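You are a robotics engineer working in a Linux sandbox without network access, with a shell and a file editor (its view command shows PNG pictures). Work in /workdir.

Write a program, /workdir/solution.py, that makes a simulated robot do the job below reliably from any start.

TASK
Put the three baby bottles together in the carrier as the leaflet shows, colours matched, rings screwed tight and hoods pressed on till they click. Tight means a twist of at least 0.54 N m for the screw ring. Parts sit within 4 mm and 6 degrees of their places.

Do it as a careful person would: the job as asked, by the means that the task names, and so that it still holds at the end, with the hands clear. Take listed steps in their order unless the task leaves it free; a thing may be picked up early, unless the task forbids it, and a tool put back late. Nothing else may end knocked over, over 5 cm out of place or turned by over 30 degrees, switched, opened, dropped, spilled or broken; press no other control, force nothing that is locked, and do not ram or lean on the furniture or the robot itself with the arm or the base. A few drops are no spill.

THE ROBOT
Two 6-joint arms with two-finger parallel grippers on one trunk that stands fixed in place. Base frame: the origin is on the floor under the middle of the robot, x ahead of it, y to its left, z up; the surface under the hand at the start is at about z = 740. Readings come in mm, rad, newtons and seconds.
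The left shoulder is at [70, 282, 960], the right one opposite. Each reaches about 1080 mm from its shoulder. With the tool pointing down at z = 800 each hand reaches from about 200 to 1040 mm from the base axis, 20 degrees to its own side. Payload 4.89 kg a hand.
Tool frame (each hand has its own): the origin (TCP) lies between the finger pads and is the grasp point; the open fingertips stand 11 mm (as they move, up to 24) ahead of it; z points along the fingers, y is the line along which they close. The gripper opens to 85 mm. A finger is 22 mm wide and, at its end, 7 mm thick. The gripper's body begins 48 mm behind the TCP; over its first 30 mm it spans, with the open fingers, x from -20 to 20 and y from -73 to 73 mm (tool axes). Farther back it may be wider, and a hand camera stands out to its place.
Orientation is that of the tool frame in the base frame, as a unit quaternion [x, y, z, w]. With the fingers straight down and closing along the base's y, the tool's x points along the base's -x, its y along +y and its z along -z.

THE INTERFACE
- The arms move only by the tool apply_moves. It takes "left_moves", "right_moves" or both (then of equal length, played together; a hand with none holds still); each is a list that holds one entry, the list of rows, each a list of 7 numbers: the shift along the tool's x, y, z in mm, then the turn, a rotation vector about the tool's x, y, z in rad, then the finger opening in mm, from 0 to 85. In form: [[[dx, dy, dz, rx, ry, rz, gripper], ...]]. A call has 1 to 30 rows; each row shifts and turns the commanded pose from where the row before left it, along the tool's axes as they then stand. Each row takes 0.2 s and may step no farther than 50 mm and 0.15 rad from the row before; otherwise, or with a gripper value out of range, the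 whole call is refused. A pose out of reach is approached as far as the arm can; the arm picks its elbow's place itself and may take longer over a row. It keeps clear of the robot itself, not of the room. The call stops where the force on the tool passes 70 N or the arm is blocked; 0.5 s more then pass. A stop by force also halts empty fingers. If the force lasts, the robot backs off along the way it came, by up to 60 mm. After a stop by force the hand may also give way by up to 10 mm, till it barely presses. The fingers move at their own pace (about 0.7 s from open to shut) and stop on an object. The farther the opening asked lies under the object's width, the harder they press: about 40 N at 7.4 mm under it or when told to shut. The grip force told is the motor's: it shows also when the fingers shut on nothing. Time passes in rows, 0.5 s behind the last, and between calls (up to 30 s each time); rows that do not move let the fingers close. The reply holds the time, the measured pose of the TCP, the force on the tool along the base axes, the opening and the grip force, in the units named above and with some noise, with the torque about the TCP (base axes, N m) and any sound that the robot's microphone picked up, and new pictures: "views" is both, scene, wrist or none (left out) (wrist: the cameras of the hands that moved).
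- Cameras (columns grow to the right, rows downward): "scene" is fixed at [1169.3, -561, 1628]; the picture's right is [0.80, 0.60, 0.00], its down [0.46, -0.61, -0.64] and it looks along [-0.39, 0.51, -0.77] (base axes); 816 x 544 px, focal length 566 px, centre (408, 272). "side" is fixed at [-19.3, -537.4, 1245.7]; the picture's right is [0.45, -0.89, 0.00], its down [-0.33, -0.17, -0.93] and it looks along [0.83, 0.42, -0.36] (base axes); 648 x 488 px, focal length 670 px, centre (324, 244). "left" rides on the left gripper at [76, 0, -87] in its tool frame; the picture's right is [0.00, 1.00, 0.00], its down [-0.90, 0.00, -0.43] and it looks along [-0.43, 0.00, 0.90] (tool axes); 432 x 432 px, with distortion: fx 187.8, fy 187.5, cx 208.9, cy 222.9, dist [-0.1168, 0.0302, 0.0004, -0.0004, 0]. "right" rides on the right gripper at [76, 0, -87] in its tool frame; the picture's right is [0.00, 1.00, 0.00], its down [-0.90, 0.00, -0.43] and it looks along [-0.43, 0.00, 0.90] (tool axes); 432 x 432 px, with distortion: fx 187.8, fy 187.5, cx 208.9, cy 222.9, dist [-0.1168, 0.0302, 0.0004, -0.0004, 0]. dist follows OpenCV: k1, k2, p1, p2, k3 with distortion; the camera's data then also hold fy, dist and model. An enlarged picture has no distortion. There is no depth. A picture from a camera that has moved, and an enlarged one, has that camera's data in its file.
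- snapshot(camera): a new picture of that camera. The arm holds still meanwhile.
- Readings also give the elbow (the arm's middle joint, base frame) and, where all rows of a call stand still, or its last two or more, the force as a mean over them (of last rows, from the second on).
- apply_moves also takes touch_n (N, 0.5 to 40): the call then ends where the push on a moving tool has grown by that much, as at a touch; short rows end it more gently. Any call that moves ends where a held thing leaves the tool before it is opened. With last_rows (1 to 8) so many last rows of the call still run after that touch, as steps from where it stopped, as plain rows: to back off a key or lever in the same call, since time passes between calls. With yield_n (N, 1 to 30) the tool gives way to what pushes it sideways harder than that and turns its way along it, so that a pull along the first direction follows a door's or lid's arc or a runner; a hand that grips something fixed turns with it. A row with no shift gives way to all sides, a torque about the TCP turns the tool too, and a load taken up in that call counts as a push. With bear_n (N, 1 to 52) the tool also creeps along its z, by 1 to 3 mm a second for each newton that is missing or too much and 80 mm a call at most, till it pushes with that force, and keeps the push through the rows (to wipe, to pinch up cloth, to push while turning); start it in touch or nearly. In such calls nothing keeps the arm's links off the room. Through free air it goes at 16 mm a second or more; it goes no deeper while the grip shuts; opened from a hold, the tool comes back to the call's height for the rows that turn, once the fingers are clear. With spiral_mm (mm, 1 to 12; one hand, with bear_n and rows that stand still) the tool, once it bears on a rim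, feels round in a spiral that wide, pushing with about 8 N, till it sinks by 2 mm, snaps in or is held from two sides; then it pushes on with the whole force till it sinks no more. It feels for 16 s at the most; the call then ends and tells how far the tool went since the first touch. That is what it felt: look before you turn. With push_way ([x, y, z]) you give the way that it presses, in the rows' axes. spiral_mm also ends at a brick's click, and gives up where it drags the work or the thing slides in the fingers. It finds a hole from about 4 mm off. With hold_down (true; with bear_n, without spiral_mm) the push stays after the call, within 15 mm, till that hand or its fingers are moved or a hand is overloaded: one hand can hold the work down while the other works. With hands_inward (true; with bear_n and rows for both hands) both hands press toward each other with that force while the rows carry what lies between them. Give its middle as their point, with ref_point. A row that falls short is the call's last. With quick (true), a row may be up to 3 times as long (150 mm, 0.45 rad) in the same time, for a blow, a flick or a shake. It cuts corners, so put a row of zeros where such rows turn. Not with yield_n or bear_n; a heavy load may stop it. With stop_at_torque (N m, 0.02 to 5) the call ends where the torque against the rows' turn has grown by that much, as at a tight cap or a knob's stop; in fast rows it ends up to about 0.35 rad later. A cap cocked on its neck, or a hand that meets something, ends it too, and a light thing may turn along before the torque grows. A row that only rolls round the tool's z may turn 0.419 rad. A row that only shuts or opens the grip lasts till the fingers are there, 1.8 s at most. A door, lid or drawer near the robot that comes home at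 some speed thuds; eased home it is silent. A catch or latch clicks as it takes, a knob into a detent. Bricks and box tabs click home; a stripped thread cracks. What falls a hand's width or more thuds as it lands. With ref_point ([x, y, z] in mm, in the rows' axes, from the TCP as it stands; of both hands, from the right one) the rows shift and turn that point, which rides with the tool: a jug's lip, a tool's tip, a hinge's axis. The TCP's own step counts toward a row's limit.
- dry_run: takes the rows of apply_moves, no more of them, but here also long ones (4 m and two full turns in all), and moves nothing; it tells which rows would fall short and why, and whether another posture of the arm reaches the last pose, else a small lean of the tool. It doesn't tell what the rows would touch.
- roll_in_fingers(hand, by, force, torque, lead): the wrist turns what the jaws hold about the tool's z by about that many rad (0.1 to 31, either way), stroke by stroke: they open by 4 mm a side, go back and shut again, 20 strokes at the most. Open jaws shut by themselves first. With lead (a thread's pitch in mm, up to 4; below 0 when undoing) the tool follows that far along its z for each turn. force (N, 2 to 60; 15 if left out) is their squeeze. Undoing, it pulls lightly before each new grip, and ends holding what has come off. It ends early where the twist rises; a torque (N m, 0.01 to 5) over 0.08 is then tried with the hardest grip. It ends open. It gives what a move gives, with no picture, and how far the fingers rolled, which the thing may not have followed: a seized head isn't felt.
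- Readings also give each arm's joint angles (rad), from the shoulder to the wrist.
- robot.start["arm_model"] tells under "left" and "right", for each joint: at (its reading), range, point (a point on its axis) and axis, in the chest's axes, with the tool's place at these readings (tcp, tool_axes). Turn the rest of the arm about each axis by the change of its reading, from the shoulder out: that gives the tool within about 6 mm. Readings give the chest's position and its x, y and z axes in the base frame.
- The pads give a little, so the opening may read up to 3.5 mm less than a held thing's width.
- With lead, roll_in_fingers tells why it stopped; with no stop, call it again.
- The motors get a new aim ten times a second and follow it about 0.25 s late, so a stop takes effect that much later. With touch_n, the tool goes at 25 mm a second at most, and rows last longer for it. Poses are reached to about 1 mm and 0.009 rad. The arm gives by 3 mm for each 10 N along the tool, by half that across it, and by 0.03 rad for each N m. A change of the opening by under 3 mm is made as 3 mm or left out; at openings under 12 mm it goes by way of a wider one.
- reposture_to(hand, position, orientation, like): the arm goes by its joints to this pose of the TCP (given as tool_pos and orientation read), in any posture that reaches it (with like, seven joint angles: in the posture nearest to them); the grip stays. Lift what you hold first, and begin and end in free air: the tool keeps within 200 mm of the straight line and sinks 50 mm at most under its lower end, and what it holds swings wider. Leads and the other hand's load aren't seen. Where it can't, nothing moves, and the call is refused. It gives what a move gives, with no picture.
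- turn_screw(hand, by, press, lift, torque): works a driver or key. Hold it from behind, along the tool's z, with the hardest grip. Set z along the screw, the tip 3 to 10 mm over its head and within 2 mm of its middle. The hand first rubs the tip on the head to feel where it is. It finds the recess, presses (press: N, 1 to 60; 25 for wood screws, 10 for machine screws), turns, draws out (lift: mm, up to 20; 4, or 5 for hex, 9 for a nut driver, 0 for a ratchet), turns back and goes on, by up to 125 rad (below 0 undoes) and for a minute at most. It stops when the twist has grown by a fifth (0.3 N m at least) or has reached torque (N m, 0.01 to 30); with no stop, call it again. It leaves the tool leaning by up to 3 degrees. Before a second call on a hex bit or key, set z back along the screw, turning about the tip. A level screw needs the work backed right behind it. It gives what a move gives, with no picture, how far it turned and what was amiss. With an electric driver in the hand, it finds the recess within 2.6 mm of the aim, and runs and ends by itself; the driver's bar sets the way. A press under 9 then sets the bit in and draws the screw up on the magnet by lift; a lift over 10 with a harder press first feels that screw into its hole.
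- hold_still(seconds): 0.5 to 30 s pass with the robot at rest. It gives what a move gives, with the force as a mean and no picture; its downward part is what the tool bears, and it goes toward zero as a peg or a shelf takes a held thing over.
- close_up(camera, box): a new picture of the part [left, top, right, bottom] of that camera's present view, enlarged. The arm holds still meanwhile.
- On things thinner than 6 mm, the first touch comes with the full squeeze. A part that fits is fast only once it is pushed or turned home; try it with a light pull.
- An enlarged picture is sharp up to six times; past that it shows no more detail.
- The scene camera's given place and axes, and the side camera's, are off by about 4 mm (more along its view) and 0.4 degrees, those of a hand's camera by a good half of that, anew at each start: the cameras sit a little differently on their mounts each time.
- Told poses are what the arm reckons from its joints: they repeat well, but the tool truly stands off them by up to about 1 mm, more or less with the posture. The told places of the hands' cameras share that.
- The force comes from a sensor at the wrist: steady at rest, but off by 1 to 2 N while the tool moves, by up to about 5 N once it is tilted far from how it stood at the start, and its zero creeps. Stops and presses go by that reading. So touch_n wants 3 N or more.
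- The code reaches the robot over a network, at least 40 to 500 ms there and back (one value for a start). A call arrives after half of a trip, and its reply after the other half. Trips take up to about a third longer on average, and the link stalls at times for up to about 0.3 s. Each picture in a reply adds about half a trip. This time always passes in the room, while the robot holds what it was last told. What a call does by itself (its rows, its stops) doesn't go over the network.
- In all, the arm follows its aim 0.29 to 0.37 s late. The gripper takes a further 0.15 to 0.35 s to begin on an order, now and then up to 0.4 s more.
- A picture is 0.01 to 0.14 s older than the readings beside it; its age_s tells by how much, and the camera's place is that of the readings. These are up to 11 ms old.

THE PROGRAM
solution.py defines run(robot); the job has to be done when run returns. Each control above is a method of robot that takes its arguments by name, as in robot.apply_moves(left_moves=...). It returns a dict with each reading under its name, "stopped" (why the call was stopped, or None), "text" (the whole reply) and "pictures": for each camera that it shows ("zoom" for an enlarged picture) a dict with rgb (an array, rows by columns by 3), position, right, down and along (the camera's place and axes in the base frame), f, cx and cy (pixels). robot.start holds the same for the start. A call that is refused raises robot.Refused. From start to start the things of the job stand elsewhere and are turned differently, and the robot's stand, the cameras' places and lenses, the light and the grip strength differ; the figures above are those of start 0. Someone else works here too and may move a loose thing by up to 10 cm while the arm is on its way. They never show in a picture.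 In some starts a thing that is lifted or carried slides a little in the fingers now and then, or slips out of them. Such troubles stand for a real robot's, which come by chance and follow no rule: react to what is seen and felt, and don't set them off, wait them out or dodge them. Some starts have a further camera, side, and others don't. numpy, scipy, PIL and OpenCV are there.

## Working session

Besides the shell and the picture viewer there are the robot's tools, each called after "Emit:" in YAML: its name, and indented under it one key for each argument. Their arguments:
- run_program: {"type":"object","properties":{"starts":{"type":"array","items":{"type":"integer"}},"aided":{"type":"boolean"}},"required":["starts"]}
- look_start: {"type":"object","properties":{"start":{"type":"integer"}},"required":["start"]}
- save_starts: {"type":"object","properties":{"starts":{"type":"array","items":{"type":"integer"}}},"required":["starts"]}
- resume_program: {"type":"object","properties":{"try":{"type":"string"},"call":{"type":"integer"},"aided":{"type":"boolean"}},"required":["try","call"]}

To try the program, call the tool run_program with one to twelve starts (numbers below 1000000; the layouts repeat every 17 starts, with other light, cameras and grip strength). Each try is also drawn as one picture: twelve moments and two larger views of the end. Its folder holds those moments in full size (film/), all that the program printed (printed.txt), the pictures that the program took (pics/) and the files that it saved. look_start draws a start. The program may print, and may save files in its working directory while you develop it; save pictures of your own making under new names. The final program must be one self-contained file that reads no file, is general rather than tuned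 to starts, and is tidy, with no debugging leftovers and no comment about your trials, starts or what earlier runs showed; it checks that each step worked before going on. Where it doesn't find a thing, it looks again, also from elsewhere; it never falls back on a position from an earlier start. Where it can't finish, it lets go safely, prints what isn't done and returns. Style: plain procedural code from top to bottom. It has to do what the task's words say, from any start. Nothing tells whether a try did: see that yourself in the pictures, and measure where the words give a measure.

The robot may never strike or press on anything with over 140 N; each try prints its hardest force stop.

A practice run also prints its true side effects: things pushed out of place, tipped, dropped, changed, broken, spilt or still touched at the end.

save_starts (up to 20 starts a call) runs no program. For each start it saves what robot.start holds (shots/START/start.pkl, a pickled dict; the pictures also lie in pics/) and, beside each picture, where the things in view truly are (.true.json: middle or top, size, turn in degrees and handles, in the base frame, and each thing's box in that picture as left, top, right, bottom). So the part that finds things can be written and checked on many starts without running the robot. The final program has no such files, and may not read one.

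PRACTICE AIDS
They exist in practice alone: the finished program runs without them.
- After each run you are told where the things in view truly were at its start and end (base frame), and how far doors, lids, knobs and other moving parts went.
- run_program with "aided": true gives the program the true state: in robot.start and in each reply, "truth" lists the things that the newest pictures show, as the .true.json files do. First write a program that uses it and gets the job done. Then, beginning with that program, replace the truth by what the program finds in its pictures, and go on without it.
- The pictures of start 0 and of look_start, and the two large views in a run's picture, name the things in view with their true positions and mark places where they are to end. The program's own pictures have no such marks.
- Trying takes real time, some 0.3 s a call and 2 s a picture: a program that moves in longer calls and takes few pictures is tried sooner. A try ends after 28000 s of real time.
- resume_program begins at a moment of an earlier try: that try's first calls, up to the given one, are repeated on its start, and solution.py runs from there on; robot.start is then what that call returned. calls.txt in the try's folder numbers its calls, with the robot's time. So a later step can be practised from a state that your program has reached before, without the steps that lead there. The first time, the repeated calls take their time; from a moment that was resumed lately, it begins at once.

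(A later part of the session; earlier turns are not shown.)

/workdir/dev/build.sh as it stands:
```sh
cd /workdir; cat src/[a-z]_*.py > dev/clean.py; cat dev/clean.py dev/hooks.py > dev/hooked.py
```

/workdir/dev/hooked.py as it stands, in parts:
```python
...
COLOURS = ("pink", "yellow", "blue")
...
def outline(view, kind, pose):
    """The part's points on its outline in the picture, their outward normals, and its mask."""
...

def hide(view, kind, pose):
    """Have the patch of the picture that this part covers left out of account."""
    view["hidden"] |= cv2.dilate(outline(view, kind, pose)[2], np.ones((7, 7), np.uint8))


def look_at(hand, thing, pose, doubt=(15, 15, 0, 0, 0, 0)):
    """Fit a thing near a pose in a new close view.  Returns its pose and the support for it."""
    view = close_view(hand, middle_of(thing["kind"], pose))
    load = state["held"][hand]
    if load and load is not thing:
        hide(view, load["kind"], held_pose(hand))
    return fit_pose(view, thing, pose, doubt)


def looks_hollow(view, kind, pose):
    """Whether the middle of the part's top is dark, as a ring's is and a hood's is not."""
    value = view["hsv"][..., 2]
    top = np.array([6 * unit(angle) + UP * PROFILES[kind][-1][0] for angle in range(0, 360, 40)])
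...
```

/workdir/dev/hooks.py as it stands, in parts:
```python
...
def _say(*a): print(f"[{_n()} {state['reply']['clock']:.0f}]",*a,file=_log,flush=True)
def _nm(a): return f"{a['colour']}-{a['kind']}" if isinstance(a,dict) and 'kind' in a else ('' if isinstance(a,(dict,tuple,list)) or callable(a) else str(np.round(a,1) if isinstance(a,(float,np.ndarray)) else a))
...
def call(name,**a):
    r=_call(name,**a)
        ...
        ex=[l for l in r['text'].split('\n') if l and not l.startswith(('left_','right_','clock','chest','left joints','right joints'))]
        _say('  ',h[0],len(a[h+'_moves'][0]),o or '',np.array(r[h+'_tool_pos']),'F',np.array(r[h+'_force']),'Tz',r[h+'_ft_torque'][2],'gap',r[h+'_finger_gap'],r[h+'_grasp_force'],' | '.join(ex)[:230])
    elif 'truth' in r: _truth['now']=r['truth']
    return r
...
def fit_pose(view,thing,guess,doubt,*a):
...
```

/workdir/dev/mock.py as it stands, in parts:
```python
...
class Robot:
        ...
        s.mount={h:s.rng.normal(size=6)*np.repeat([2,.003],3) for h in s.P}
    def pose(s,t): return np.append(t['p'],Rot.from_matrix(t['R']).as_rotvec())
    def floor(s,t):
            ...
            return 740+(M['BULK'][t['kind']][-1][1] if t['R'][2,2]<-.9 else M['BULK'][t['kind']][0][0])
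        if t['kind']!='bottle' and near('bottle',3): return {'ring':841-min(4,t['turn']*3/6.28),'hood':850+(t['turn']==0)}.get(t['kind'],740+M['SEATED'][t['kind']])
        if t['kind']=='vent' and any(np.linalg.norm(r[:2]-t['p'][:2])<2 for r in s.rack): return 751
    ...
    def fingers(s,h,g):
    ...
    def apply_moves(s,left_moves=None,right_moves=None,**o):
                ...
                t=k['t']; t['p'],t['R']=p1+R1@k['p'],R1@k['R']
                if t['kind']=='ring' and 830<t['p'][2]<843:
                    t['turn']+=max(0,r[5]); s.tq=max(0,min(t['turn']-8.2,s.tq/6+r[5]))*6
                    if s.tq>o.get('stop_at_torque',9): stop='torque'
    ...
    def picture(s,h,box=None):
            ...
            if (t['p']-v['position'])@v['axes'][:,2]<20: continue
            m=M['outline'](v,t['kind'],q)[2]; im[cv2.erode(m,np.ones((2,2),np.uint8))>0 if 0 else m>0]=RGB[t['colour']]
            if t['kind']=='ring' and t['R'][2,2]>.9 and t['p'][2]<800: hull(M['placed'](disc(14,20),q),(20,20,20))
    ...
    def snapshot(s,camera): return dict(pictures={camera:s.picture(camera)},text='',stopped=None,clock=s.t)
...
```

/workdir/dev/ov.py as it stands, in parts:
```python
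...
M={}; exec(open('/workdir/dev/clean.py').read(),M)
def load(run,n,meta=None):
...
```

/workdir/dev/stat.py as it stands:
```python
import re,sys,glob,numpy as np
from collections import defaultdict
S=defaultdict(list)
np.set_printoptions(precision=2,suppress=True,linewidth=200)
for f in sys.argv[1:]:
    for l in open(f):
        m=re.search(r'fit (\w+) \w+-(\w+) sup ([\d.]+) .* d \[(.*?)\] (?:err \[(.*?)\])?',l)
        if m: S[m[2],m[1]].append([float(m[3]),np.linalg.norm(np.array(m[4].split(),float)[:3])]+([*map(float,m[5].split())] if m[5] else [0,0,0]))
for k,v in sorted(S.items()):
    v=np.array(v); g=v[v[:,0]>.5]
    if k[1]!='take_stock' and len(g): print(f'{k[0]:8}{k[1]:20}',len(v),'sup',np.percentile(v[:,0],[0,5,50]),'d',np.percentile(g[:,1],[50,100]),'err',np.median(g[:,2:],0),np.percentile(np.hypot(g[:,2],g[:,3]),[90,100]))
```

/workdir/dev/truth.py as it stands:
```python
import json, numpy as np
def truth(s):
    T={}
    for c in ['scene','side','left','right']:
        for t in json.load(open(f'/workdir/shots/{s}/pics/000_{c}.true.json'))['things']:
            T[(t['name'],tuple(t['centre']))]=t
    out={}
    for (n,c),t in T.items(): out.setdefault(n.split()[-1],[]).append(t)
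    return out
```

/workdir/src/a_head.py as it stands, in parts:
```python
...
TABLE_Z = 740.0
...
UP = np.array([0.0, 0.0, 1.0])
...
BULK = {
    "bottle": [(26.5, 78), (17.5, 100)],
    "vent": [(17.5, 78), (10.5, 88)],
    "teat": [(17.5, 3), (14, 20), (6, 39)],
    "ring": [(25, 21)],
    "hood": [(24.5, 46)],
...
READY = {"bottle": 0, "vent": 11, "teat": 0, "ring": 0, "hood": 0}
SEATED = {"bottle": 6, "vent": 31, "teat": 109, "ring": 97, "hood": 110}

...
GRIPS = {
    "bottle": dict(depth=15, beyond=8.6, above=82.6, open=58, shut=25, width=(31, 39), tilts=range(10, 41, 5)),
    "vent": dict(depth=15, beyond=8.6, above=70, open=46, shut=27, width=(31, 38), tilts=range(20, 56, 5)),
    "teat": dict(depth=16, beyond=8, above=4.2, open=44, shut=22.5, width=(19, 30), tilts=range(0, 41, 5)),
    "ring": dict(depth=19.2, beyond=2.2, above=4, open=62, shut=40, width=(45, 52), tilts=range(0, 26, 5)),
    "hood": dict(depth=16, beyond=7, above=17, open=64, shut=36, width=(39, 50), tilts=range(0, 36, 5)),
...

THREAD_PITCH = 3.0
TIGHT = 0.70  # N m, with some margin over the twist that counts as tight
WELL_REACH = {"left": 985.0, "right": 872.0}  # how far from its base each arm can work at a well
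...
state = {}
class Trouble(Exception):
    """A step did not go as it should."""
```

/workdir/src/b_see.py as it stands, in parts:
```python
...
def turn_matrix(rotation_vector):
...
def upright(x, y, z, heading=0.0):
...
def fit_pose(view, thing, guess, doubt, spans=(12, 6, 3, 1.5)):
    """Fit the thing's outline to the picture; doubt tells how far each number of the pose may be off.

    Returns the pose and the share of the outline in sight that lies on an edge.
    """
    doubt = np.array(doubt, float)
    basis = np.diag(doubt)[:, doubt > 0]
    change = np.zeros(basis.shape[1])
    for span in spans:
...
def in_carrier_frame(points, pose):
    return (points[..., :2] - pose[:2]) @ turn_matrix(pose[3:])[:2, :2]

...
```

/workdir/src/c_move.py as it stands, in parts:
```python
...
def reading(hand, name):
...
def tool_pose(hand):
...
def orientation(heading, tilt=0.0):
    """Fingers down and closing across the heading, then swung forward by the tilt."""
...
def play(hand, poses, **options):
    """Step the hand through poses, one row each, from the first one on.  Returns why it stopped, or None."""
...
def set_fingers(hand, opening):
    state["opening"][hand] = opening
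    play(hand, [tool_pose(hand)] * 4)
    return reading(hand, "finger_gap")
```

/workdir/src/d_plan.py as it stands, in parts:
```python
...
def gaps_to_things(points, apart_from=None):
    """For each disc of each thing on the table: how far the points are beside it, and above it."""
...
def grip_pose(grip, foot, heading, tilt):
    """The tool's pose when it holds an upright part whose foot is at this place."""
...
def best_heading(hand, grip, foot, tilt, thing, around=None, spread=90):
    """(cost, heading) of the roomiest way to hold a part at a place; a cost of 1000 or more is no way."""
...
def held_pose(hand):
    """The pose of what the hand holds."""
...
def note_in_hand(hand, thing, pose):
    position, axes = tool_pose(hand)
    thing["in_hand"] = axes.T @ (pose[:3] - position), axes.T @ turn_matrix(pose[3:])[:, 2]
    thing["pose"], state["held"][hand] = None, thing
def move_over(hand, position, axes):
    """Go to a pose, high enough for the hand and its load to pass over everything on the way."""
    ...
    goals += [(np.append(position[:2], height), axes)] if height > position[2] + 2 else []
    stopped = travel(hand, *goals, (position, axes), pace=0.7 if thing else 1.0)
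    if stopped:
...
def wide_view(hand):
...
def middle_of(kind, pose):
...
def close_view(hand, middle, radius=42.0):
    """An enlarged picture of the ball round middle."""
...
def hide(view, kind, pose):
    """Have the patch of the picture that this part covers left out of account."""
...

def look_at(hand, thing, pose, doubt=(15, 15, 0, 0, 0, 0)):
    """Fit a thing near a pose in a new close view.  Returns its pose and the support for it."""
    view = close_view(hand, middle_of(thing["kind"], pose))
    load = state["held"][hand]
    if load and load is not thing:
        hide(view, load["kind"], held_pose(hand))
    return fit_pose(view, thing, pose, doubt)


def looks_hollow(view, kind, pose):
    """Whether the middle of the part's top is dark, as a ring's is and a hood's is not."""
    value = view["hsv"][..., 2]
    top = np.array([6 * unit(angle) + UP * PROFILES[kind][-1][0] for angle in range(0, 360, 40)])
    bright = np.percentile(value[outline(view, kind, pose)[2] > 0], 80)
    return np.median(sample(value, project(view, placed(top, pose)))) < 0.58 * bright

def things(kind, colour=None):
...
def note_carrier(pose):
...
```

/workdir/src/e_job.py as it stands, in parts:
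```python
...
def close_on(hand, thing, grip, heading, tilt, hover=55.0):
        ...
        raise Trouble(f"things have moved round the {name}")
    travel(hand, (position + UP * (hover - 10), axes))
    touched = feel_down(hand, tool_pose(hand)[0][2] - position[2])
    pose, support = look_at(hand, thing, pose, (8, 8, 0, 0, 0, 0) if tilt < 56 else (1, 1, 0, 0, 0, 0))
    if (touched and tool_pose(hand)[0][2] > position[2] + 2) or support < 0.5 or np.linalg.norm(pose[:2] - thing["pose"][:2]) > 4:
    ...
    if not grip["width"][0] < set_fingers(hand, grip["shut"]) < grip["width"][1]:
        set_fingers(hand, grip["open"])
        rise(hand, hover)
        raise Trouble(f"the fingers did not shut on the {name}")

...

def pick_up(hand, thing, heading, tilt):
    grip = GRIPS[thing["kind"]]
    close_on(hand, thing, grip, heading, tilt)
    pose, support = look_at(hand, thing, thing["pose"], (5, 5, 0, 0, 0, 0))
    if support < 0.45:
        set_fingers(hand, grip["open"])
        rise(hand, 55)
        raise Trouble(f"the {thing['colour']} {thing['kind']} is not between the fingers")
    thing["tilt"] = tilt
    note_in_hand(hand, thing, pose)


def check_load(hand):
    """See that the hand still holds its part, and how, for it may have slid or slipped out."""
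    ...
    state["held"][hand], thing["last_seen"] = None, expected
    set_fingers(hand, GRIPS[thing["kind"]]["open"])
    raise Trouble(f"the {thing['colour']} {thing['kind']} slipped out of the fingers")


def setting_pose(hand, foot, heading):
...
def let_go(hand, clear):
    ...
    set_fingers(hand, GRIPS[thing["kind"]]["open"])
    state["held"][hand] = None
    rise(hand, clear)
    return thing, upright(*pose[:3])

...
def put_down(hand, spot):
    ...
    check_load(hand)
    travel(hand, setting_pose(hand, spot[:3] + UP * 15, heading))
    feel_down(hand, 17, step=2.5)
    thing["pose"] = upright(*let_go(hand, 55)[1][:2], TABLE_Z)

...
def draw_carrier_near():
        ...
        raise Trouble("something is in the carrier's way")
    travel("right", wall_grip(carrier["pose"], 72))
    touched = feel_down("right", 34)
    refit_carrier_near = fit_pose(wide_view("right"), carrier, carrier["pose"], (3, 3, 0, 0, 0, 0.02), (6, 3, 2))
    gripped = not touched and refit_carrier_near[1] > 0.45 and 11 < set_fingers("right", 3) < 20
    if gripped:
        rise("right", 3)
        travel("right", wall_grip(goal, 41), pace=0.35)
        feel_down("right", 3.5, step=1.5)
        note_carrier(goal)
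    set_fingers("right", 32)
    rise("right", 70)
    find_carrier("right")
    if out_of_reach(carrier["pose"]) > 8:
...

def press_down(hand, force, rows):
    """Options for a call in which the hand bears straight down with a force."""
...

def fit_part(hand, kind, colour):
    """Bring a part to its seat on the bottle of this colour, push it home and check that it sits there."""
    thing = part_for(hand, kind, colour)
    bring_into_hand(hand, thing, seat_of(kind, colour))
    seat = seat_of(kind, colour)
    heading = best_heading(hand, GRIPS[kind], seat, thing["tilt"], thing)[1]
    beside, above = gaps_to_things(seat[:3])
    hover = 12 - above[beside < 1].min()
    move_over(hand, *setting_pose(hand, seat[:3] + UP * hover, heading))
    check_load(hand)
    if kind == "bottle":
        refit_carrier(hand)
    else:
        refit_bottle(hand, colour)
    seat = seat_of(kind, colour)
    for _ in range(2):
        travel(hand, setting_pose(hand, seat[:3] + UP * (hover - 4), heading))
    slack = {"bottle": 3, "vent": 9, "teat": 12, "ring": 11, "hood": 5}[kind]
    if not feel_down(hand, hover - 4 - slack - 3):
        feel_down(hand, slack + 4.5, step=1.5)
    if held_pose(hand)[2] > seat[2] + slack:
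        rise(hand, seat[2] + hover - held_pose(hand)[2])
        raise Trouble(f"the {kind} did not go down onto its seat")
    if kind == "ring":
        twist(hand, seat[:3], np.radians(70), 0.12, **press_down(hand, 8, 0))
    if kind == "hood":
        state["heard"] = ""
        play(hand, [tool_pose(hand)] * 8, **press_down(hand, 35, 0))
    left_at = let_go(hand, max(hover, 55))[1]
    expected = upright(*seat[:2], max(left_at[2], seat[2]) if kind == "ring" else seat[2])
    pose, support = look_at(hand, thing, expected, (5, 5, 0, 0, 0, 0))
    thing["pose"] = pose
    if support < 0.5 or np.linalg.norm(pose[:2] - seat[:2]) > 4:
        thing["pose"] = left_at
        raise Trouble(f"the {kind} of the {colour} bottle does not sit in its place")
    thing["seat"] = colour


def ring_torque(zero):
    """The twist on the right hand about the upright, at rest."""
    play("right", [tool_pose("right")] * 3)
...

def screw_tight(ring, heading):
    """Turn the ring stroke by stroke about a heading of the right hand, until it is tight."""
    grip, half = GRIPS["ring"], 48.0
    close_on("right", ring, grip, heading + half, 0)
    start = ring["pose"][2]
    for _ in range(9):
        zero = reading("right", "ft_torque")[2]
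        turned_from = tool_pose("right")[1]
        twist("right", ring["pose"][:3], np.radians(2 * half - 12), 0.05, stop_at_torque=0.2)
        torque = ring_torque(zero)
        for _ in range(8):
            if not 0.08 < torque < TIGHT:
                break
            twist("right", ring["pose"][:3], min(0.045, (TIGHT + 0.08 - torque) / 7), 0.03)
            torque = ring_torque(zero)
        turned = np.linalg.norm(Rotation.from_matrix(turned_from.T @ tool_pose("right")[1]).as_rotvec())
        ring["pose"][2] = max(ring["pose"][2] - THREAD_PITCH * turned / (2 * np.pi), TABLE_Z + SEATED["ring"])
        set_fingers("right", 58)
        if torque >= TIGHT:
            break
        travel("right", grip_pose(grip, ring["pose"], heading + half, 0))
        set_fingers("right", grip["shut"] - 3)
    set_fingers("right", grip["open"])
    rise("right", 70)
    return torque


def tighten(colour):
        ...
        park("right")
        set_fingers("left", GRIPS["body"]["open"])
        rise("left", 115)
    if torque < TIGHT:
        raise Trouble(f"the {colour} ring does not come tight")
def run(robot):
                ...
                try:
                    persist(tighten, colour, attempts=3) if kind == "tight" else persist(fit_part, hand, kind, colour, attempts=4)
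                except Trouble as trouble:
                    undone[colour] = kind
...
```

View /workdir/dev/a.png

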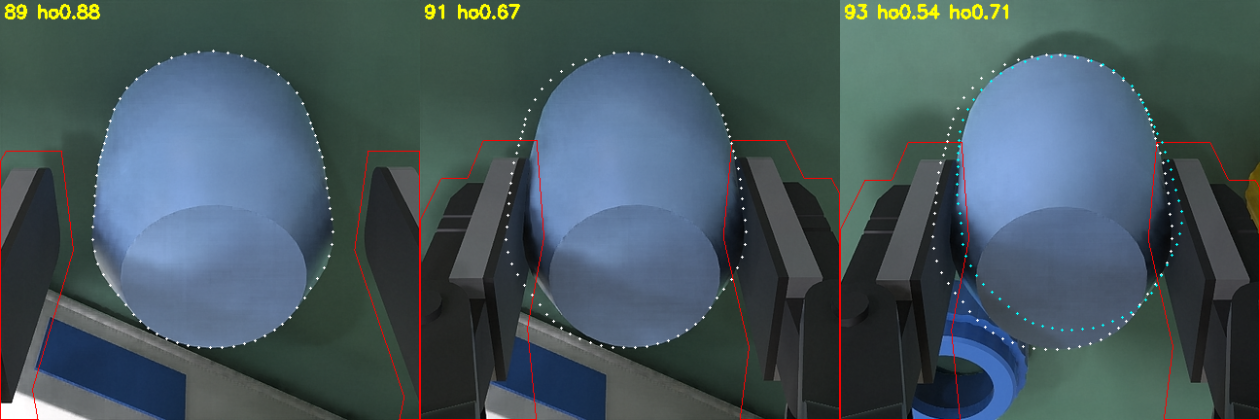

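```bash
cd /workdir && cat > dev/t5.py <<'E'
import sys; sys.path.insert(0,'/workdir/dev')
from ov import *
np.set_printoptions(precision=1,suppress=True,linewidth=200)
for s in (1,2,3,5):
    run=f'016_start{s}'; meta=pickle.load(open(f'/workdir/runs/{run}/meta.pkl','rb'))
    for x in meta:
        for k,col,g,d,p,sup in x['fits'][:1]:
            if (k=='hood' and x['gap']<50 and d[0]<6) or (k=='teat' and x['gap']<30 and d[0]<6):
                m,im,v=load(run,x['n'],meta); y=m['tool'][1][:,1]; out=[]
                for sq in (1,.95,.92,.89,.86,.82):
                    w=dict(v,axes=(np.eye(3)-(1-sq)*np.outer(y,y))@v['axes'])
                    q,u=M['fit_pose'](w,dict(kind=k,colour=col),g,(5,5,0,0,0,0)); out.append(f'{sq}:{u:.2f} {(q-g)[:2]}')
                print(s,x['n'],k,x['gap'],' '.join(out))
E
python3 dev/t5.py | head -16
```

```text
1 211 teat 23.6 1:0.87 [ 0.  -0.3] 0.95:0.92 [-0.  -0.4] 0.92:0.91 [-0.1 -0.4] 0.89:0.91 [-0.2 -0.4] 0.86:0.94 [-0.4 -0.3] 0.82:1.00 [-0.6 -0.3]
1 214 teat 23.6 1:0.76 [0.5 0.5] 0.95:0.83 [0.5 0.5] 0.92:0.85 [0.4 0.5] 0.89:0.89 [0.3 0.5] 0.86:0.91 [0.1 0.6] 0.82:0.91 [-0.   0.8]
1 230 teat 23.6 1:0.82 [-0.2 -0.5] 0.95:0.89 [-0.2 -0.6] 0.92:0.89 [-0.2 -0.6] 0.89:0.89 [-0.3 -0.5] 0.86:0.88 [-0.3 -0.5] 0.82:0.93 [-0.4 -0.5]
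1 232 teat 23.6 1:0.72 [-0.4  0.1] 0.95:0.87 [-0.3  0.1] 0.92:0.89 [-0.3  0.1] 0.89:0.89 [-0.3  0.2] 0.86:0.89 [-0.4  0.2] 0.82:0.90 [-0.5  0.2]
1 248 teat 23.6 1:0.77 [-0.2 -0.3] 0.95:0.87 [-0.2 -0.3] 0.92:0.89 [-0.3 -0.2] 0.89:0.88 [-0.3 -0.2] 0.86:0.92 [-0.4 -0.2] 0.82:0.93 [-0.4 -0.2]
1 250 teat 23.6 1:0.78 [0.1 0.6] 0.95:0.83 [0.1 0.6] 0.92:0.84 [0.1 0.6] 0.89:0.88 [0.1 0.6] 0.86:0.89 [0.1 0.7] 0.82:0.91 [0.  0.7]
2 91 hood 43.2 1:0.67 [ 0.2 -1.3] 0.95:0.98 [-0.3 -0.1] 0.92:0.96 [-0.5  0.1] 0.89:0.98 [-0.6  0.2] 0.86:0.67 [-0.7  0.6] 0.82:0.48 [-1.   1.4]
2 93 hood 43.2 1:0.57 [0.1 0.6] 0.95:0.73 [-0.2  1.7] 0.92:0.76 [-0.4  2. ] 0.89:0.64 [-0.7  2.4] 0.86:0.54 [-0.9  3.2] 0.82:0.51 [-1.1  4.3]
2 236 teat 24.1 1:0.83 [-0.6 -0.9] 0.95:0.92 [-0.8 -0.9] 0.92:0.98 [-1.  -0.9] 0.89:1.03 [-1.2 -0.7] 0.86:1.03 [-1.3 -0.6] 0.82:0.93 [-1.3 -0.4]
2 238 teat 24.1 1:0.89 [ 1.3 -0.8] 0.95:0.92 [ 1.  -0.6] 0.92:0.95 [ 0.7 -0.5] 0.89:1.00 [ 0.5 -0.3] 0.86:1.00 [ 0.3 -0.1] 0.82:0.94 [ 0.2 -0. ]
2 254 teat 23.7 1:0.88 [-0.1 -0.9] 0.95:0.94 [-0.2 -0.9] 0.92:0.92 [-0.3 -0.9] 0.89:0.92 [-0.6 -0.8] 0.86:0.93 [-0.8 -0.7] 0.82:0.96 [-1.  -0.8]
2 256 teat 23.7 1:0.80 [-0.7  0.1] 0.95:0.89 [-0.7  0.1] 0.92:0.93 [-0.8  0.1] 0.89:0.97 [-0.9  0.1] 0.86:0.97 [-1.   0.2] 0.82:0.97 [-1.2  0.4]
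2 272 teat 23.7 1:0.78 [-0.7 -0.8] 0.95:0.92 [-0.7 -0.8] 0.92:0.97 [-0.8 -0.8] 0.89:0.92 [-0.8 -0.8] 0.86:0.94 [-0.9 -0.7] 0.82:0.92 [-1.  -0.7]
2 274 teat 23.7 1:0.84 [0.6 0.4] 0.95:0.84 [0.5 0.3] 0.92:0.89 [0.5 0.4] 0.89:0.90 [0.5 0.4] 0.86:0.93 [0.4 0.4] 0.82:0.90 [0.2 0.4]
3 219 teat 23.6 1:0.77 [-0.5  0.5] 0.95:0.86 [-0.5  0.5] 0.92:0.95 [-0.6  0.5] 0.89:0.96 [-0.7  0.6] 0.86:1.00 [-0.9  0.7] 0.82:0.99 [-1.   0.8]
3 221 teat 23.6 1:0.75 [-0.5 -0.3] 0.95:0.86 [-0.4 -0.1] 0.92:0.88 [-0.4 -0. ] 0.89:0.94 [-0.5  0. ] 0.86:0.99 [-0.6  0.2] 0.82:0.99 [-0.7  0.4]
```

```bash
cd /workdir && python3 - <<'E'
import re
def sub(f,a,b,n=1):
    s=open(f).read(); assert a in s,(f,a); open(f,'w').write(s.replace(a,b) if n==0 else s.replace(a,b,n))
def func(f,name,new):
    s=open(f).read(); m=re.search(r'^def '+name+r'\(.*?(?=^\S|\Z)',s[s.index('def '+name+'('):].replace('def ','def ',1),re.S|re.M) 
    i=s.index('def '+name+'('); m=re.search(r'\n\n\n(?=\S)',s[i:]); j=i+m.start() if m else len(s.rstrip('\n'))
    open(f,'w').write(s[:i]+new.strip('\n')+s[j:])
open('dev/ed.py','w').write('''import re
def sub(f,a,b,n=1):
    f='/workdir/'+f; s=open(f).read(); assert a in s,(f,a); open(f,'w').write(s.replace(a,b) if n==0 else s.replace(a,b,n))
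def func(f,name,new):
    f='/workdir/'+f; s=open(f).read(); i=s.index('def '+name+'('); m=re.search(r'\\n\\n\\n(?=\\S)',s[i:]); j=i+m.start() if m else len(s.rstrip('\\n'))
    new=new.strip('\\n'); open(f,'w').write(s[:i]+new+s[j:] if new else s[:i]+s[j+3:])
A,B,C,D,E='src/a_head.py','src/b_see.py','src/c_move.py','src/d_plan.py','src/e_job.py'
''')
E
cat > /tmp/p1.py <<'EOF'
import sys; sys.path.insert(0,'/workdir/dev')
from ed import *
sub(A,'"ring": 97, "hood": 110}','"ring": 94.5, "hood": 107.5}')
sub(A,'THREAD_PITCH = 3.0\nTIGHT = 0.70','SOFT_WIDTH = {"teat": 27.7, "hood": 47.3}  # unsqueezed, where the fingers take them\nSLACK = {"bottle": 3, "vent": 9, "teat": 12, "ring": 12, "hood": 7}  # how far over its seat a part may come to bear\n\nTHREAD_PITCH = 4.0\nTIGHT = 0.72')
sub(A,'])\n\nSOFT','])\n\nSOFT') if 0 else None
func(B,'placed','''
def axes_of(pose):
    """A pose is the foot's place, a lean as a level rotation vector, and then a turn about the upright."""
    return turn_matrix(UP * pose[5]) @ turn_matrix([pose[3], pose[4], 0.0])


def placed(points, pose):
    """Points of a part in the base frame."""
    return points @ axes_of(pose).T + pose[:3]
''')
sub(B,'@ turn_matrix(pose[3:])[:2, :2]','@ axes_of(pose)[:2, :2]')
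sub(B,'''doubt tells how far each number of the pose may be off.

    Returns the pose and the share of the outline in sight that lies on an edge.
    """
    doubt = np.array(doubt, float)
    basis = np.diag(doubt)[:, doubt > 0]
''','''doubt tells how far each number of the pose may be off,
    or lists the likely changes of the pose.

    Returns the pose and the share of the outline in sight that lies on an edge.
    """
    doubt = np.array(doubt, float)
    basis = doubt.T if doubt.ndim == 2 else np.diag(doubt)[:, doubt > 0]
''')
sub(D,'axes.T @ turn_matrix(pose[3:])[:, 2]','axes.T @ axes_of(pose)[:, 2]')
func(C,'travel','''
def leg(start, goal, pace=1.0):
    """The poses of a straight, eased way to a (position, orientation) goal."""
    shift, turn = goal[0] - start[0], Rotation.from_matrix(start[1].T @ goal[1]).as_rotvec()
    count = int(max(np.linalg.norm(shift) / 30, np.linalg.norm(turn) / 0.09) / pace) + 2
    shares = (1 - np.cos(np.linspace(0, np.pi, count + 1)[1:])) / 2
    return [(start[0] + share * shift, start[1] @ turn_matrix(share * turn)) for share in shares]


def travel(hand, *goals, pace=1.0):
    """Go through the goals, as many of them in one call as it takes."""
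    poses = [tool_pose(hand)]
    for goal in goals:
        more = leg(poses[-1], goal, pace)
        if len(poses) > 1 and len(poses) + len(more) > 30:
            stopped = play(hand, poses)
            if stopped:
                return stopped
            poses = poses[-1:]
        poses += more
    return play(hand, poses + poses[-1:])
''')
func(C,'feel_down','''
def feel_down(hand, position, axes, step=5.0):
    """Line up over a pose and go down to it, or until something is touched.  Returns whether it was."""
    start = tool_pose(hand)
    heights = np.linspace(start[0][2], position[2], int(np.ceil(abs(start[0][2] - position[2]) / step)) + 1)
    down = [(np.append(position[:2], z), axes) for z in heights]
    return play(hand, [start] + leg(start, down[0], pace=0.2) + down[1:], touch_n=5.0) is not None


def bear_down(hand, force):
    """Options for a call in which the hand pushes straight down with a force."""
    return dict(bear_n=force, push_way=(tool_pose(hand)[1].T @ -UP).tolist())
''')
func(C,'rise','''
def rise(hand, distance, opening=None):
    """Go straight up, after setting the fingers if an opening is given."""
    start = tool_pose(hand)
    state["opening"][hand] = opening or state["opening"][hand]
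    play(hand, [start] * (3 if opening else 1) + leg(start, (start[0] + UP * distance, start[1])))
''')
func(C,'twist','''
def twisted(start, centre, angle, step):
    """The poses of a clockwise turn about the upright line through centre that follows the thread."""
    poses = []
    for turned in np.linspace(0, angle, int(np.ceil(abs(angle) / step)) + 1):
        turn = turn_matrix(-UP * turned)
        poses.append((centre + turn @ (start[0] - centre) - UP * THREAD_PITCH * turned / (2 * np.pi), turn @ start[1]))
    return poses
''')
sub(C,'[tool_pose(hand)] * 4','[tool_pose(hand)] * 3')
sub(D,'pace=0.7 if thing else 1.0','pace=0.8 if thing else 1.0')
func(D,'look_at','''
def look_at(hand, thing, pose, doubt=(15, 15, 0, 0, 0, 0)):
    """Fit a thing near a pose in a new close view.  Returns its pose and the support for it."""
    view = close_view(hand, middle_of(thing["kind"], pose))
    if state["held"][hand]:
        hide(view, state["held"][hand]["kind"], held_pose(hand))
    return fit_pose(view, thing, pose, doubt)


def grip_view(hand, kind, pose):
    """A close view of the part between the fingers, in which a soft part's outline is squeezed as the part is."""
    view, across = close_view(hand, middle_of(kind, pose)), tool_pose(hand)[1][:, 1]
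    squeeze = max(0.0, 1 - reading(hand, "finger_gap") / SOFT_WIDTH[kind]) if kind in SOFT_WIDTH else 0.0
    return dict(view, axes=(np.eye(3) - min(squeeze, 0.3) * np.outer(across, across)) @ view["axes"])
''')
sub(E,'''    travel(hand, (position + UP * (hover - 10), axes))
    touched = feel_down(hand, tool_pose(hand)[0][2] - position[2])
''','''    touched = feel_down(hand, position, axes)
''')
sub(E,'''        set_fingers(hand, grip["open"])
        rise(hand, hover)
''','''        rise(hand, hover, grip["open"])
''')
func(E,'pick_up','''
def pick_up(hand, thing, heading, tilt):
    grip = GRIPS[thing["kind"]]
    close_on(hand, thing, grip, heading, tilt)
    pose, support = fit_pose(grip_view(hand, thing["kind"], thing["pose"]), thing, thing["pose"], (5, 5, 0, 0, 0, 0))
    if support < 0.45:
        rise(hand, 55, grip["open"])
        raise Trouble(f"the {thing['colour']} {thing['kind']} is not between the fingers")
    thing["tilt"] = tilt
    note_in_hand(hand, thing, pose)
''')
func(E,'check_load','''
def ways_to_slide(hand, pose):
    """The changes of its pose that a part between the pads is likely to suffer."""
    position, axes = tool_pose(hand)
    across, lever = axes[:, 1], pose[:3] - position - 10 * axes[:, 2]
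    along = np.cross(across, UP)
    shifts = [np.append(shift, np.zeros(3)) for shift in (6 * UP, 3 * along, 0.7 * across)]
    return shifts + [np.append(np.cross(turn, lever), turn * [1, 1, 0]) for turn in (0.12 * across, 0.015 * along)]


def check_load(hand):
    """See that the hand still holds its part, and how, for it may have slid or slipped out."""
    thing, expected = state["held"][hand], held_pose(hand)
    if reading(hand, "finger_gap") > GRIPS[thing["kind"]]["width"][0] - 2:
        view = grip_view(hand, thing["kind"], expected)
        still = fit_pose(view, thing, expected, (0.3, 0.3, 0, 0, 0, 0), (3, 1.5))
        slid = fit_pose(view, thing, expected, ways_to_slide(hand, expected))
        pose, support = slid if slid[1] > still[1] + 0.08 else still
        if support > 0.45:
            note_in_hand(hand, thing, pose)
            return
    state["held"][hand], thing["last_seen"] = None, expected
    set_fingers(hand, GRIPS[thing["kind"]]["open"])
    raise Trouble(f"the {thing['colour']} {thing['kind']} slipped out of the fingers")
''')
sub(E,'''    set_fingers(hand, GRIPS[thing["kind"]]["open"])
    state["held"][hand] = None
    rise(hand, clear)
''','''    state["held"][hand] = None
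    rise(hand, clear, GRIPS[thing["kind"]]["open"])
''')
sub(E,'''    travel(hand, setting_pose(hand, spot[:3] + UP * 15, heading))
    feel_down(hand, 17, step=2.5)
''','''    feel_down(hand, *setting_pose(hand, spot[:3] - UP * 2, heading), step=2.5)
''')
sub(E,'''    travel("right", wall_grip(carrier["pose"], 72))
    touched = feel_down("right", 34)
    refit_carrier_near = fit_pose(wide_view("right"), carrier, carrier["pose"], (3, 3, 0, 0, 0, 0.02), (6, 3, 2))
    gripped = not touched and refit_carrier_near[1] > 0.45 and 11 < set_fingers("right", 3) < 20
    if gripped:
        rise("right", 3)
        travel("right", wall_grip(goal, 41), pace=0.35)
        feel_down("right", 3.5, step=1.5)
        note_carrier(goal)
    set_fingers("right", 32)
    rise("right", 70)
''','''    touched = feel_down("right", *wall_grip(carrier["pose"], 38))
    support = fit_pose(wide_view("right"), carrier, carrier["pose"], (3, 3, 0, 0, 0, 0.02), (6, 3, 2))[1]
    if not touched and support > 0.45 and 11 < set_fingers("right", 3) < 20:
        travel("right", wall_grip(carrier["pose"], 41), wall_grip(goal, 41), pace=0.35)
        feel_down("right", *wall_grip(goal, 37.5), step=1.5)
        note_carrier(goal)
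    rise("right", 70, 32)
''')
func(E,'press_down','')
func(E,'fit_part','''
def fit_part(hand, kind, colour):
    """Bring a part to its seat on the bottle of this colour, push it home and check that it sits there."""
    thing = part_for(hand, kind, colour)
    bring_into_hand(hand, thing, seat_of(kind, colour))
    seat = seat_of(kind, colour)[:3]
    heading = best_heading(hand, GRIPS[kind], seat, thing["tilt"], thing)[1]
    beside, above = gaps_to_things(seat)
    hover = 12 - above[beside < 1].min()
    move_over(hand, *setting_pose(hand, seat + UP * hover, heading))
    check_load(hand)
    if kind == "bottle":
        refit_carrier(hand)
    else:
        refit_bottle(hand, colour)
    seat = seat_of(kind, colour)[:3]
    if not feel_down(hand, *setting_pose(hand, seat + UP * (SLACK[kind] + 3), heading)):
        feel_down(hand, *setting_pose(hand, seat - UP * 1.5, heading), step=1.5)
    if held_pose(hand)[2] > seat[2] + SLACK[kind]:
        rise(hand, seat[2] + hover - held_pose(hand)[2])
        raise Trouble(f"the {kind} did not go down onto its seat")
    state["heard"] = ""
    if kind == "ring":
        play(hand, twisted(tool_pose(hand), seat, np.radians(70), 0.12), **bear_down(hand, 8))
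    if kind == "hood":
        play(hand, [tool_pose(hand)] * 9, **bear_down(hand, 30))
    thing["clicked"] = "snap" in state["heard"]
    left_at = let_go(hand, max(hover, 55))[1]
    expected = upright(*seat[:2], max(left_at[2], seat[2]) if kind == "ring" else seat[2])
    pose, support = look_at(hand, thing, expected, (5, 5, 0, 0, 0, 0))
    thing["pose"] = pose
    if support < 0.5 or np.linalg.norm(pose[:2] - seat[:2]) > 4:
        thing["pose"] = left_at
        raise Trouble(f"the {kind} of the {colour} bottle does not sit in its place")
    thing["seat"] = colour


def press_hood(colour):
    """Press a hood that has not clicked yet from above, with the shut fingers."""
    hood = things("hood", colour)[0]
    if hood["clicked"]:
        return
    top = hood["pose"][:3] + UP * (BULK["hood"][0][1] + 24)
    axes = orientation(best_heading("right", GRIPS["hood"], hood["pose"], 0, hood)[1])
    move_over("right", top + UP * 40, axes)
    refit_bottle("right", colour)
    set_fingers("right", 0)
    state["heard"] = ""
    if feel_down("right", np.append(hood["pose"][:2], top[2] - 4), axes, step=3):
        play("right", [tool_pose("right")] * 11, **bear_down("right", 50))
    rise("right", 50)
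    hood["clicked"] = "snap" in state["heard"]
    if not hood["clicked"]:
        raise Trouble(f"the {colour} hood does not click")
''')
func(E,'ring_torque','')
func(E,'screw_tight','''
def screw_tight(ring, heading):
    """Turn the ring stroke by stroke about a heading of the right hand.  Returns the twist that it bore."""
    grip, stroke = GRIPS["ring"], np.radians(90)
    zero, snug, torque = reading("right", "ft_torque")[2], False, 0.0
    close_on("right", ring, grip, heading + 48, 0)
    for _ in range(9):
        centre, first, turned = ring["pose"][:3], tool_pose("right")[1], 0.0
        while turned < stroke - 0.05 and torque < TIGHT:
            if snug:
                poses = twisted(tool_pose("right"), centre, min(0.07, (TIGHT + 0.15 - torque) / 4), 0.04)
                stopped = play("right", poses + poses[-1:] * 2)
                torque = reading("right", "ft_torque")[2] - zero
            else:
                snug = stopped = play("right", twisted(tool_pose("right"), centre, stroke, 0.1), stop_at_torque=0.25)
            now = np.linalg.norm(Rotation.from_matrix(first.T @ tool_pose("right")[1]).as_rotvec())
            turned = max(now, turned + 0.02) if snug else stroke
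        ring["pose"][2] = max(centre[2] - THREAD_PITCH * turned / (2 * np.pi), TABLE_Z + SEATED["ring"])
        if torque >= TIGHT:
            break
        state["opening"]["right"] = 58
        start = tool_pose("right")
        play("right", [start] * 2 + leg(start, grip_pose(grip, ring["pose"], heading + 48, 0), pace=1.0))
        set_fingers("right", grip["shut"] - 3)
    rise("right", 70, grip["open"])
    return torque
''')
sub(E,'''        set_fingers("left", GRIPS["body"]["open"])
        rise("left", 115)
''','''        rise("left", 115, GRIPS["body"]["open"])
''')
sub(E,'''persist(fit_part, hand, kind, colour, attempts=4)
''','''persist(fit_part, hand, kind, colour, attempts=5)
                    if kind == "hood":
                        persist(press_hood, colour, attempts=2)
''')
sub('dev/mock.py',"np.append(t['p'],Rot.from_matrix(t['R']).as_rotvec())","np.append(t['p'],Rot.from_matrix(t['R']).as_rotvec() if t['kind']=='carrier' else M['turn_onto'](M['UP'],t['R'][:,2]) if t['R'][2,2]>-.999 else [np.pi,0,0])")
sub('dev/mock.py',"841-min(4,t['turn']*3/6.28),'hood':850+","841-min(6.5,t['turn']*4/6.28),'hood':847.5+")
sub('dev/mock.py',"s.tq=max(0,min(t['turn']-8.2,s.tq/6+r[5]))*6","s.tq=max(0,min((t['turn']-9.1)*1.6,s.tq+r[5]*20))")
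sub('dev/mock.py',"830<t['p'][2]<843","828<t['p'][2]<843")
sub('dev/hooks.py',"    elif 'truth' in r:","""        if r['stopped'] and 'left the tool' in r['stopped']:
            t=state['held'][h]; _say('!!! SLIP',t and _nm(t),t and held_pose(h)); robot=state['robot']
            if hasattr(robot,'hold_still') and 'truth' in r:
                T=robot.snapshot(camera='scene')['truth']; state['wide'].get(h)
                _say('!!! NOW',[(x['name'],x['centre'],x['tilt']) for x in T if t and t['kind'] in x['name']])
    elif 'truth' in r:""")
sub('dev/hooks.py',"r[h+'_grasp_force'],' | '.join(ex)[:230])","r[h+'_grasp_force'],' | '.join(ex).split('; the commanded')[0].replace('the force on the tool changed by as much as was asked','touch')[:200])")
EOF
python3 /tmp/p1.py && sh dev/build.sh && (for s in 0 2 4 9; do python3 dev/mock.py $s & done; wait); grep -c . /tmp/mock0/log.txt; awk '/> tighten/{c++} c==1' /tmp/mock0/log.txt | cut -c1-130 | sed -n 12,45p
```

```text
Trying again: the teat of the yellow bottle does not sit in its place.
Trying again: the latex teat is not where it was.
Trying again: the latex teat cannot be found.
Trying again: the latex teat cannot be found.
GAVE UP teat yellow the latex teat cannot be found
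Trying again: the hood of the pink bottle does not sit in its place.
Trying again: things have moved round the pink hood.
Trying again: the hood of the pink bottle does not sit in its place.
Trying again: things have moved round the pink hood.
GAVE UP hood pink there is no room to take the pink hood
Trying again: the hood did not go down onto its seat.
Trying again: the hood did not go down onto its seat.
Trying again: the hood did not go down onto its seat.
Trying again: the hood did not go down onto its seat.
GAVE UP hood blue the hood did not go down onto its seat
9  seated 10 t 765 calls 468 real 79 carrier [-50. -10.] bumps [('bottle', 'right', 397), ('ring', 'right', 397), ('bottle', 'right', 410), ('ring', 'right', 410), ('ring', 'right', 412)]
Trying again: the hood of the pink bottle does not sit in its place.
Trying again: the hood of the pink bottle does not sit in its place.
Trying again: things have moved round the pink hood.
Trying again: there is no room to take the pink hood.
GAVE UP hood pink there is no room to take the pink hood
Trying again: the hood of the yellow bottle does not sit in its place.
Trying again: the fingers did not get round the yellow hood.
Trying again: there is no room to take the yellow hood.
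Trying again: there is no room to take the yellow hood.
GAVE UP hood yellow there is no room to take the yellow hood
Trying again: the hood of the blue bottle does not sit in its place.
Trying again: things have moved round the blue hood.
Trying again: there is no room to take the blue hood.
Trying again: there is no room to take the blue hood.
GAVE UP hood blue there is no room to take the blue hood
0  seated 12 t 791 calls 450 real 82 carrier [-30. -10.] bumps [('bottle', 'right', 389), ('teat', 'right', 389), ('ring', 'right', 389), ('ring', 'right', 390), ('teat', 'right', 390)]
Trying again: the hood of the pink bottle does not sit in its place.
Trying again: things have moved round the pink hood.
Trying again: there is no room to take the pink hood.
Trying again: there is no room to take the pink hood.
GAVE UP hood pink there is no room to take the pink hood
Trying again: the hood did not go down onto its seat.
Trying again: the hood did not go down onto its seat.
Trying again: the hood did not go down onto its seat.
Trying again: the hood did not go down onto its seat.
GAVE UP hood yellow the hood did not go down onto its seat
Trying again: the hood of the blue bottle does not sit in its place.
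Trying again: things have moved round the blue hood.
Trying again: there is no room to take the blue hood.
Trying again: there is no room to take the blue hood.
GAVE UP hood blue there is no room to take the blue hood
2  seated 12 t 814 calls 476 real 84 carrier [-80. -60.] bumps [('reach', 'left', 240), ('reach', 'left', 242), ('teat', 'right', 410), ('ring', 'right', 410), ('bottle', 'right', 410)]
Trying again: the fingers did not shut on the yellow ring.
Trying again: the fingers did not shut on the yellow ring.
Trying again: the yellow ring is not where it was.
Trying again: the hood did not go down onto its seat.
Trying again: the hood of the pink bottle does not sit in its place.
Trying again: the pink hood is not where it was.
Trying again: the pink hood cannot be found.
GAVE UP hood pink the pink hood cannot be found
Trying again: the hood of the yellow bottle does not sit in its place.
Trying again: the yellow hood is not where it was.
Trying again: the yellow hood cannot be found.
Trying again: the yellow hood cannot be found.
GAVE UP hood yellow the yellow hood cannot be found
Trying again: the hood did not go down onto its seat.
Trying again: the hood did not go down onto its seat.
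Trying again: the hood did not go down onto its seat.
Trying again: the hood did not go down onto its seat.
GAVE UP hood blue the hood did not go down onto its seat
4  seated 12 t 1003 calls 598 real 88 carrier [-40. -50.] bumps [('reach', 'left', 204), ('reach', 'left', 205), ('reach', 'left', 206), ('reach', 'left', 208), ('reach', 'right', 439)]
516
[281 421]    r 13 {'touch_n': 5.0} [ 827.1 -161.7  865.6] F [0 0 0] Tz 0 gap 62.0 0 
[282 421]     fit close_on blue-ring sup 0.72 [ 826.9 -161.8  840.2] d [-0.1 -0.1  0.   0.   0.   0. ] 
[283 422]    r 2  [ 827.1 -161.7  865.6] F [0 0 0] Tz 0 gap 48.8 0 
[284 426]    r 16 {'stop_at_torque': 0.25} [ 827.  -161.7  864.6] F [0 0 0] Tz 0 gap 48.8 0 
[285 431]    r 20  [ 827.  -161.7  864.6] F [0 0 0] Tz 0 gap 58.0 0 
[286 432]    r 2  [ 827.  -161.7  864.6] F [0 0 0] Tz 0 gap 48.8 0 
[287 436]    r 16 {'stop_at_torque': 0.25} [ 827.  -161.6  863.6] F [0 0 0] Tz 0 gap 48.8 0 
[288 440]    r 20  [ 827.1 -161.7  863.6] F [0 0 0] Tz 0 gap 58.0 0 
[289 441]    r 2  [ 827.1 -161.7  863.6] F [0 0 0] Tz 0 gap 48.8 0 
[290 445]    r 16 {'stop_at_torque': 0.25} [ 827.  -161.7  862.6] F [0 0 0] Tz 0 gap 48.8 0 
[291 450]    r 20  [ 827.  -161.7  862.6] F [0 0 0] Tz 0 gap 58.0 0 
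[292 451]    r 2  [ 827.  -161.7  862.6] F [0 0 0] Tz 0 gap 48.8 0 
[293 455]    r 16 {'stop_at_torque': 0.25} [ 827.1 -161.6  861.6] F [0 0 0] Tz 0 gap 48.8 0 
[294 460]    r 20  [ 827.  -161.7  861.6] F [0 0 0] Tz 0 gap 58.0 0 
[295 461]    r 2  [ 827.  -161.7  861.6] F [0 0 0] Tz 0 gap 48.8 0 
[296 465]    r 16 {'stop_at_torque': 0.25} [ 827.  -161.7  860.6] F [0 0 0] Tz 0 gap 48.8 0 
[297 469]    r 20  [ 827.1 -161.6  860.6] F [0 0 0] Tz 0 gap 58.0 0 
[298 471]    r 2  [ 827.1 -161.6  860.6] F [0 0 0] Tz 0 gap 48.8 0 
[299 472]    r 16 {'stop_at_torque': 0.25} [ 827.1 -161.6  860.5] F [0 0 0] Tz 0.28 gap 48.8 0 
[300 473]    r 4  [ 827.1 -161.6  860.5] F [0 0 0] Tz 0.39 gap 48.8 0 
[301 475]    r 4  [ 827.1 -161.6  860.4] F [0 0 0] Tz 0.5 gap 48.8 0 
[302 476]    r 4  [ 827.1 -161.7  860.4] F [0 0 0] Tz 0.61 gap 48.8 0 
[303 478]    r 4  [ 827.1 -161.7  860.3] F [0 0 0] Tz 0.72 gap 48.8 0 
[304 480]    r 6  [ 827.1 -161.6  930.3] F [0 0 0] Tz 0 gap 62.0 0 
[305 483]    r 12  [ 669.9 -399.9 1000.2] F [0 0 0] Tz 0 gap 62.0 0 
[306 485]    l 7  [ 820.9 -162.2  919.5] F [0 0 0] Tz 0 gap 68.0 0 
```

```bash
cd /workdir && cat > /tmp/p2.py <<'EOF'
import sys; sys.path.insert(0,'/workdir/dev')
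from ed import *
sub('dev/mock.py',"            m=M['outline'](v,t['kind'],q)[2];","""            w=v
            if s.hold[h] and s.hold[h]['t'] is t and t['kind'] in M['SOFT_WIDTH']: w=dict(v,axes=(np.eye(3)-(1-s.gap[h]/M['SOFT_WIDTH'][t['kind']])*np.outer(R[:,1],R[:,1]))@v['axes'])
            m=M['outline'](w,t['kind'],q)[2];""")
EOF
python3 /tmp/p2.py; nproc; (for s in 0 2 4 9; do OMP_NUM_THREADS=1 OPENBLAS_NUM_THREADS=1 python3 dev/mock.py $s & done; wait); python3 dev/stat.py /tmp/mock{0,2,4,9}/log.txt | cut -c1-100
```

```text
2
9  seated 15 t 732 calls 423 real 62 carrier [-50. -10.] bumps []
0  seated 15 t 734 calls 422 real 66 carrier [-30. -10.] bumps []
2  seated 15 t 757 calls 441 real 67 carrier [-80. -60.] bumps []
Trying again: the fingers did not shut on the yellow ring.
Trying again: the fingers did not shut on the yellow ring.
Trying again: the yellow ring is not where it was.
4  seated 15 t 787 calls 473 real 68 carrier [-40. -50.] bumps []
bottle  check_load           24 sup [0.75 0.78 1.  ] d [0.48 1.57] err [0. 0. 0.] [0. 0.]
bottle  close_on             48 sup [0.96 0.97 1.  ] d [0.63 1.9 ] err [0. 0. 0.] [0. 0.]
bottle  fit_part             12 sup [0.96 0.97 1.  ] d [0.26 0.5 ] err [0. 0. 0.] [0. 0.]
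bottle  pick_up              12 sup [0.96 0.98 1.  ] d [0.29 0.41] err [0. 0. 0.] [0. 0.]
bottle  refit_bottle         48 sup [0.93 0.96 1.  ] d [0.43 1.14] err [0. 0. 0.] [0. 0.]
carrier detect_carrier       8 sup [0.93 0.94 0.98] d [3.72 4.81] err [0. 0. 0.] [0. 0.]
carrier draw_carrier_near    4 sup [0.94 0.94 0.97] d [0.05 0.1 ] err [0. 0. 0.] [0. 0.]
carrier refit_carrier        16 sup [0.77 0.81 0.87] d [0.59 1.14] err [0. 0. 0.] [0. 0.]
hood    check_load           26 sup [0.76 0.8  0.92] d [0.38 0.91] err [0. 0. 0.] [0. 0.]
hood    close_on             26 sup [1. 1. 1.] d [0.25 1.2 ] err [0. 0. 0.] [0. 0.]
hood    fit_part             12 sup [0.78 0.78 0.79] d [0.2 0.2] err [0. 0. 0.] [0. 0.]
hood    pick_up              13 sup [1. 1. 1.] d [0.3  0.32] err [0. 0. 0.] [0. 0.]
ring    check_load           24 sup [0.95 0.98 1.  ] d [0.39 0.91] err [0. 0. 0.] [0. 0.]
ring    close_on             53 sup [0.52 0.56 0.82] d [0.3 1.1] err [0. 0. 0.] [0. 0.]
ring    fit_part             12 sup [0.75 0.76 0.83] d [0.28 0.36] err [0. 0. 0.] [0. 0.]
ring    pick_up              12 sup [0.95 0.98 1.  ] d [0.3  0.32] err [0. 0. 0.] [0. 0.]
teat    check_load           24 sup [0.98 0.98 1.  ] d [0.26 1.47] err [0. 0. 0.] [0. 0.]
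teat    close_on             24 sup [1. 1. 1.] d [0.56 0.85] err [0. 0. 0.] [0. 0.]
teat    fit_part             12 sup [1. 1. 1.] d [0.46 0.85] err [0. 0. 0.] [0. 0.]
teat    pick_up              12 sup [0.98 0.99 0.99] d [0.55 0.89] err [0. 0. 0.] [0. 0.]
vent    check_load           24 sup [0.98 0.98 1.  ] d [0.47 1.85] err [0. 0. 0.] [0. 0.]
vent    close_on             24 sup [0.82 1.   1.  ] d [1.03 3.3 ] err [0. 0. 0.] [0. 0.]
vent    fit_part             12 sup [1. 1. 1.] d [1.01 1.39] err [0. 0. 0.] [0. 0.]
vent    pick_up              12 sup [0.77 0.9  1.  ] d [0.81 1.36] err [0. 0. 0.] [0. 0.]
```

```bash
cd /workdir && cat > /tmp/p3.py <<'EOF'
import sys; sys.path.insert(0,'/workdir/dev')
from ed import *
func(D,'hide','''
def hide(view, kind, pose):
    """Have the patch of the picture that this part covers left out of account."""
    if (middle_of(kind, pose) - view["position"]) @ view["axes"][:, 2] > 50:
        view["hidden"] |= cv2.dilate(outline(view, kind, pose)[2], np.ones((7, 7), np.uint8))


def view_of(hand, thing, pose):
    """A close view of a thing, without what is in the hand or has the same colour."""
    view, load = close_view(hand, middle_of(thing["kind"], pose)), state["held"][hand]
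    if load and load is not thing:
        hide(view, load["kind"], held_pose(hand))
    for other in state["things"]:
        if other is not thing and other["colour"] == thing["colour"] in COLOURS and other["pose"] is not None:
            hide(view, other["kind"], other["pose"])
    return view
''')
func(D,'look_at','''
def look_at(hand, thing, pose, doubt=(15, 15, 0, 0, 0, 0)):
    """Fit a thing near a pose in a new close view.  Returns its pose and the support for it."""
    return fit_pose(view_of(hand, thing, pose), thing, pose, doubt)
''')
sub(D,'''def grip_view(hand, kind, pose):''','''def grip_view(hand, thing, pose):''')
sub(D,'''view, across = close_view(hand, middle_of(kind, pose)), tool_pose(hand)[1][:, 1]''','''view, across, kind = view_of(hand, thing, pose), tool_pose(hand)[1][:, 1], thing["kind"]''')
sub(E,'grip_view(hand, thing["kind"], ','grip_view(hand, thing, ',0)
EOF
python3 /tmp/p3.py; sh dev/build.sh; export OMP_NUM_THREADS=1 OPENBLAS_NUM_THREADS=1; (for s in 6 4; do python3 dev/mock.py $s & done; wait); python3 dev/stat.py /tmp/mock{6,4}/log.txt | cut -c1-75 | grep -E "^(ring|hood|bottle)"; cp dev/hooked.py solution.py
```

```text
6  seated 15 t 735 calls 432 real 30 carrier [-50. -30.] bumps []
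Trying again: the yellow ring is not where it was.
4  seated 15 t 769 calls 457 real 32 carrier [-40. -50.] bumps []
bottle  check_load           12 sup [1. 1. 1.] d [0.51 1.46] err [0. 0. 0.]
bottle  close_on             24 sup [0.96 0.96 1.  ] d [0.71 1.7 ] err [0. 
bottle  fit_part             6 sup [1. 1. 1.] d [0.14 0.45] err [0. 0. 0.] 
bottle  pick_up              6 sup [0.98 0.98 1.  ] d [0.22 0.4 ] err [0. 0
bottle  refit_bottle         24 sup [0.93 0.93 1.  ] d [0.45 1.22] err [0. 
hood    check_load           12 sup [0.94 0.97 1.  ] d [0.41 0.79] err [0. 
hood    close_on             12 sup [1. 1. 1.] d [0.26 0.89] err [0. 0. 0.]
hood    fit_part             6 sup [0.98 0.98 1.  ] d [0.32 0.45] err [0. 0
hood    pick_up              6 sup [1. 1. 1.] d [0.26 0.32] err [0. 0. 0.] 
ring    check_load           12 sup [0.95 0.95 1.  ] d [0.4  0.91] err [0. 
ring    close_on             25 sup [0.   0.71 0.83] d [0.31 1.02] err [0. 
ring    fit_part             6 sup [0.76 0.77 0.83] d [0.36 0.36] err [0. 0
ring    pick_up              6 sup [0.95 0.96 1.  ] d [0.3  0.32] err [0. 0
```

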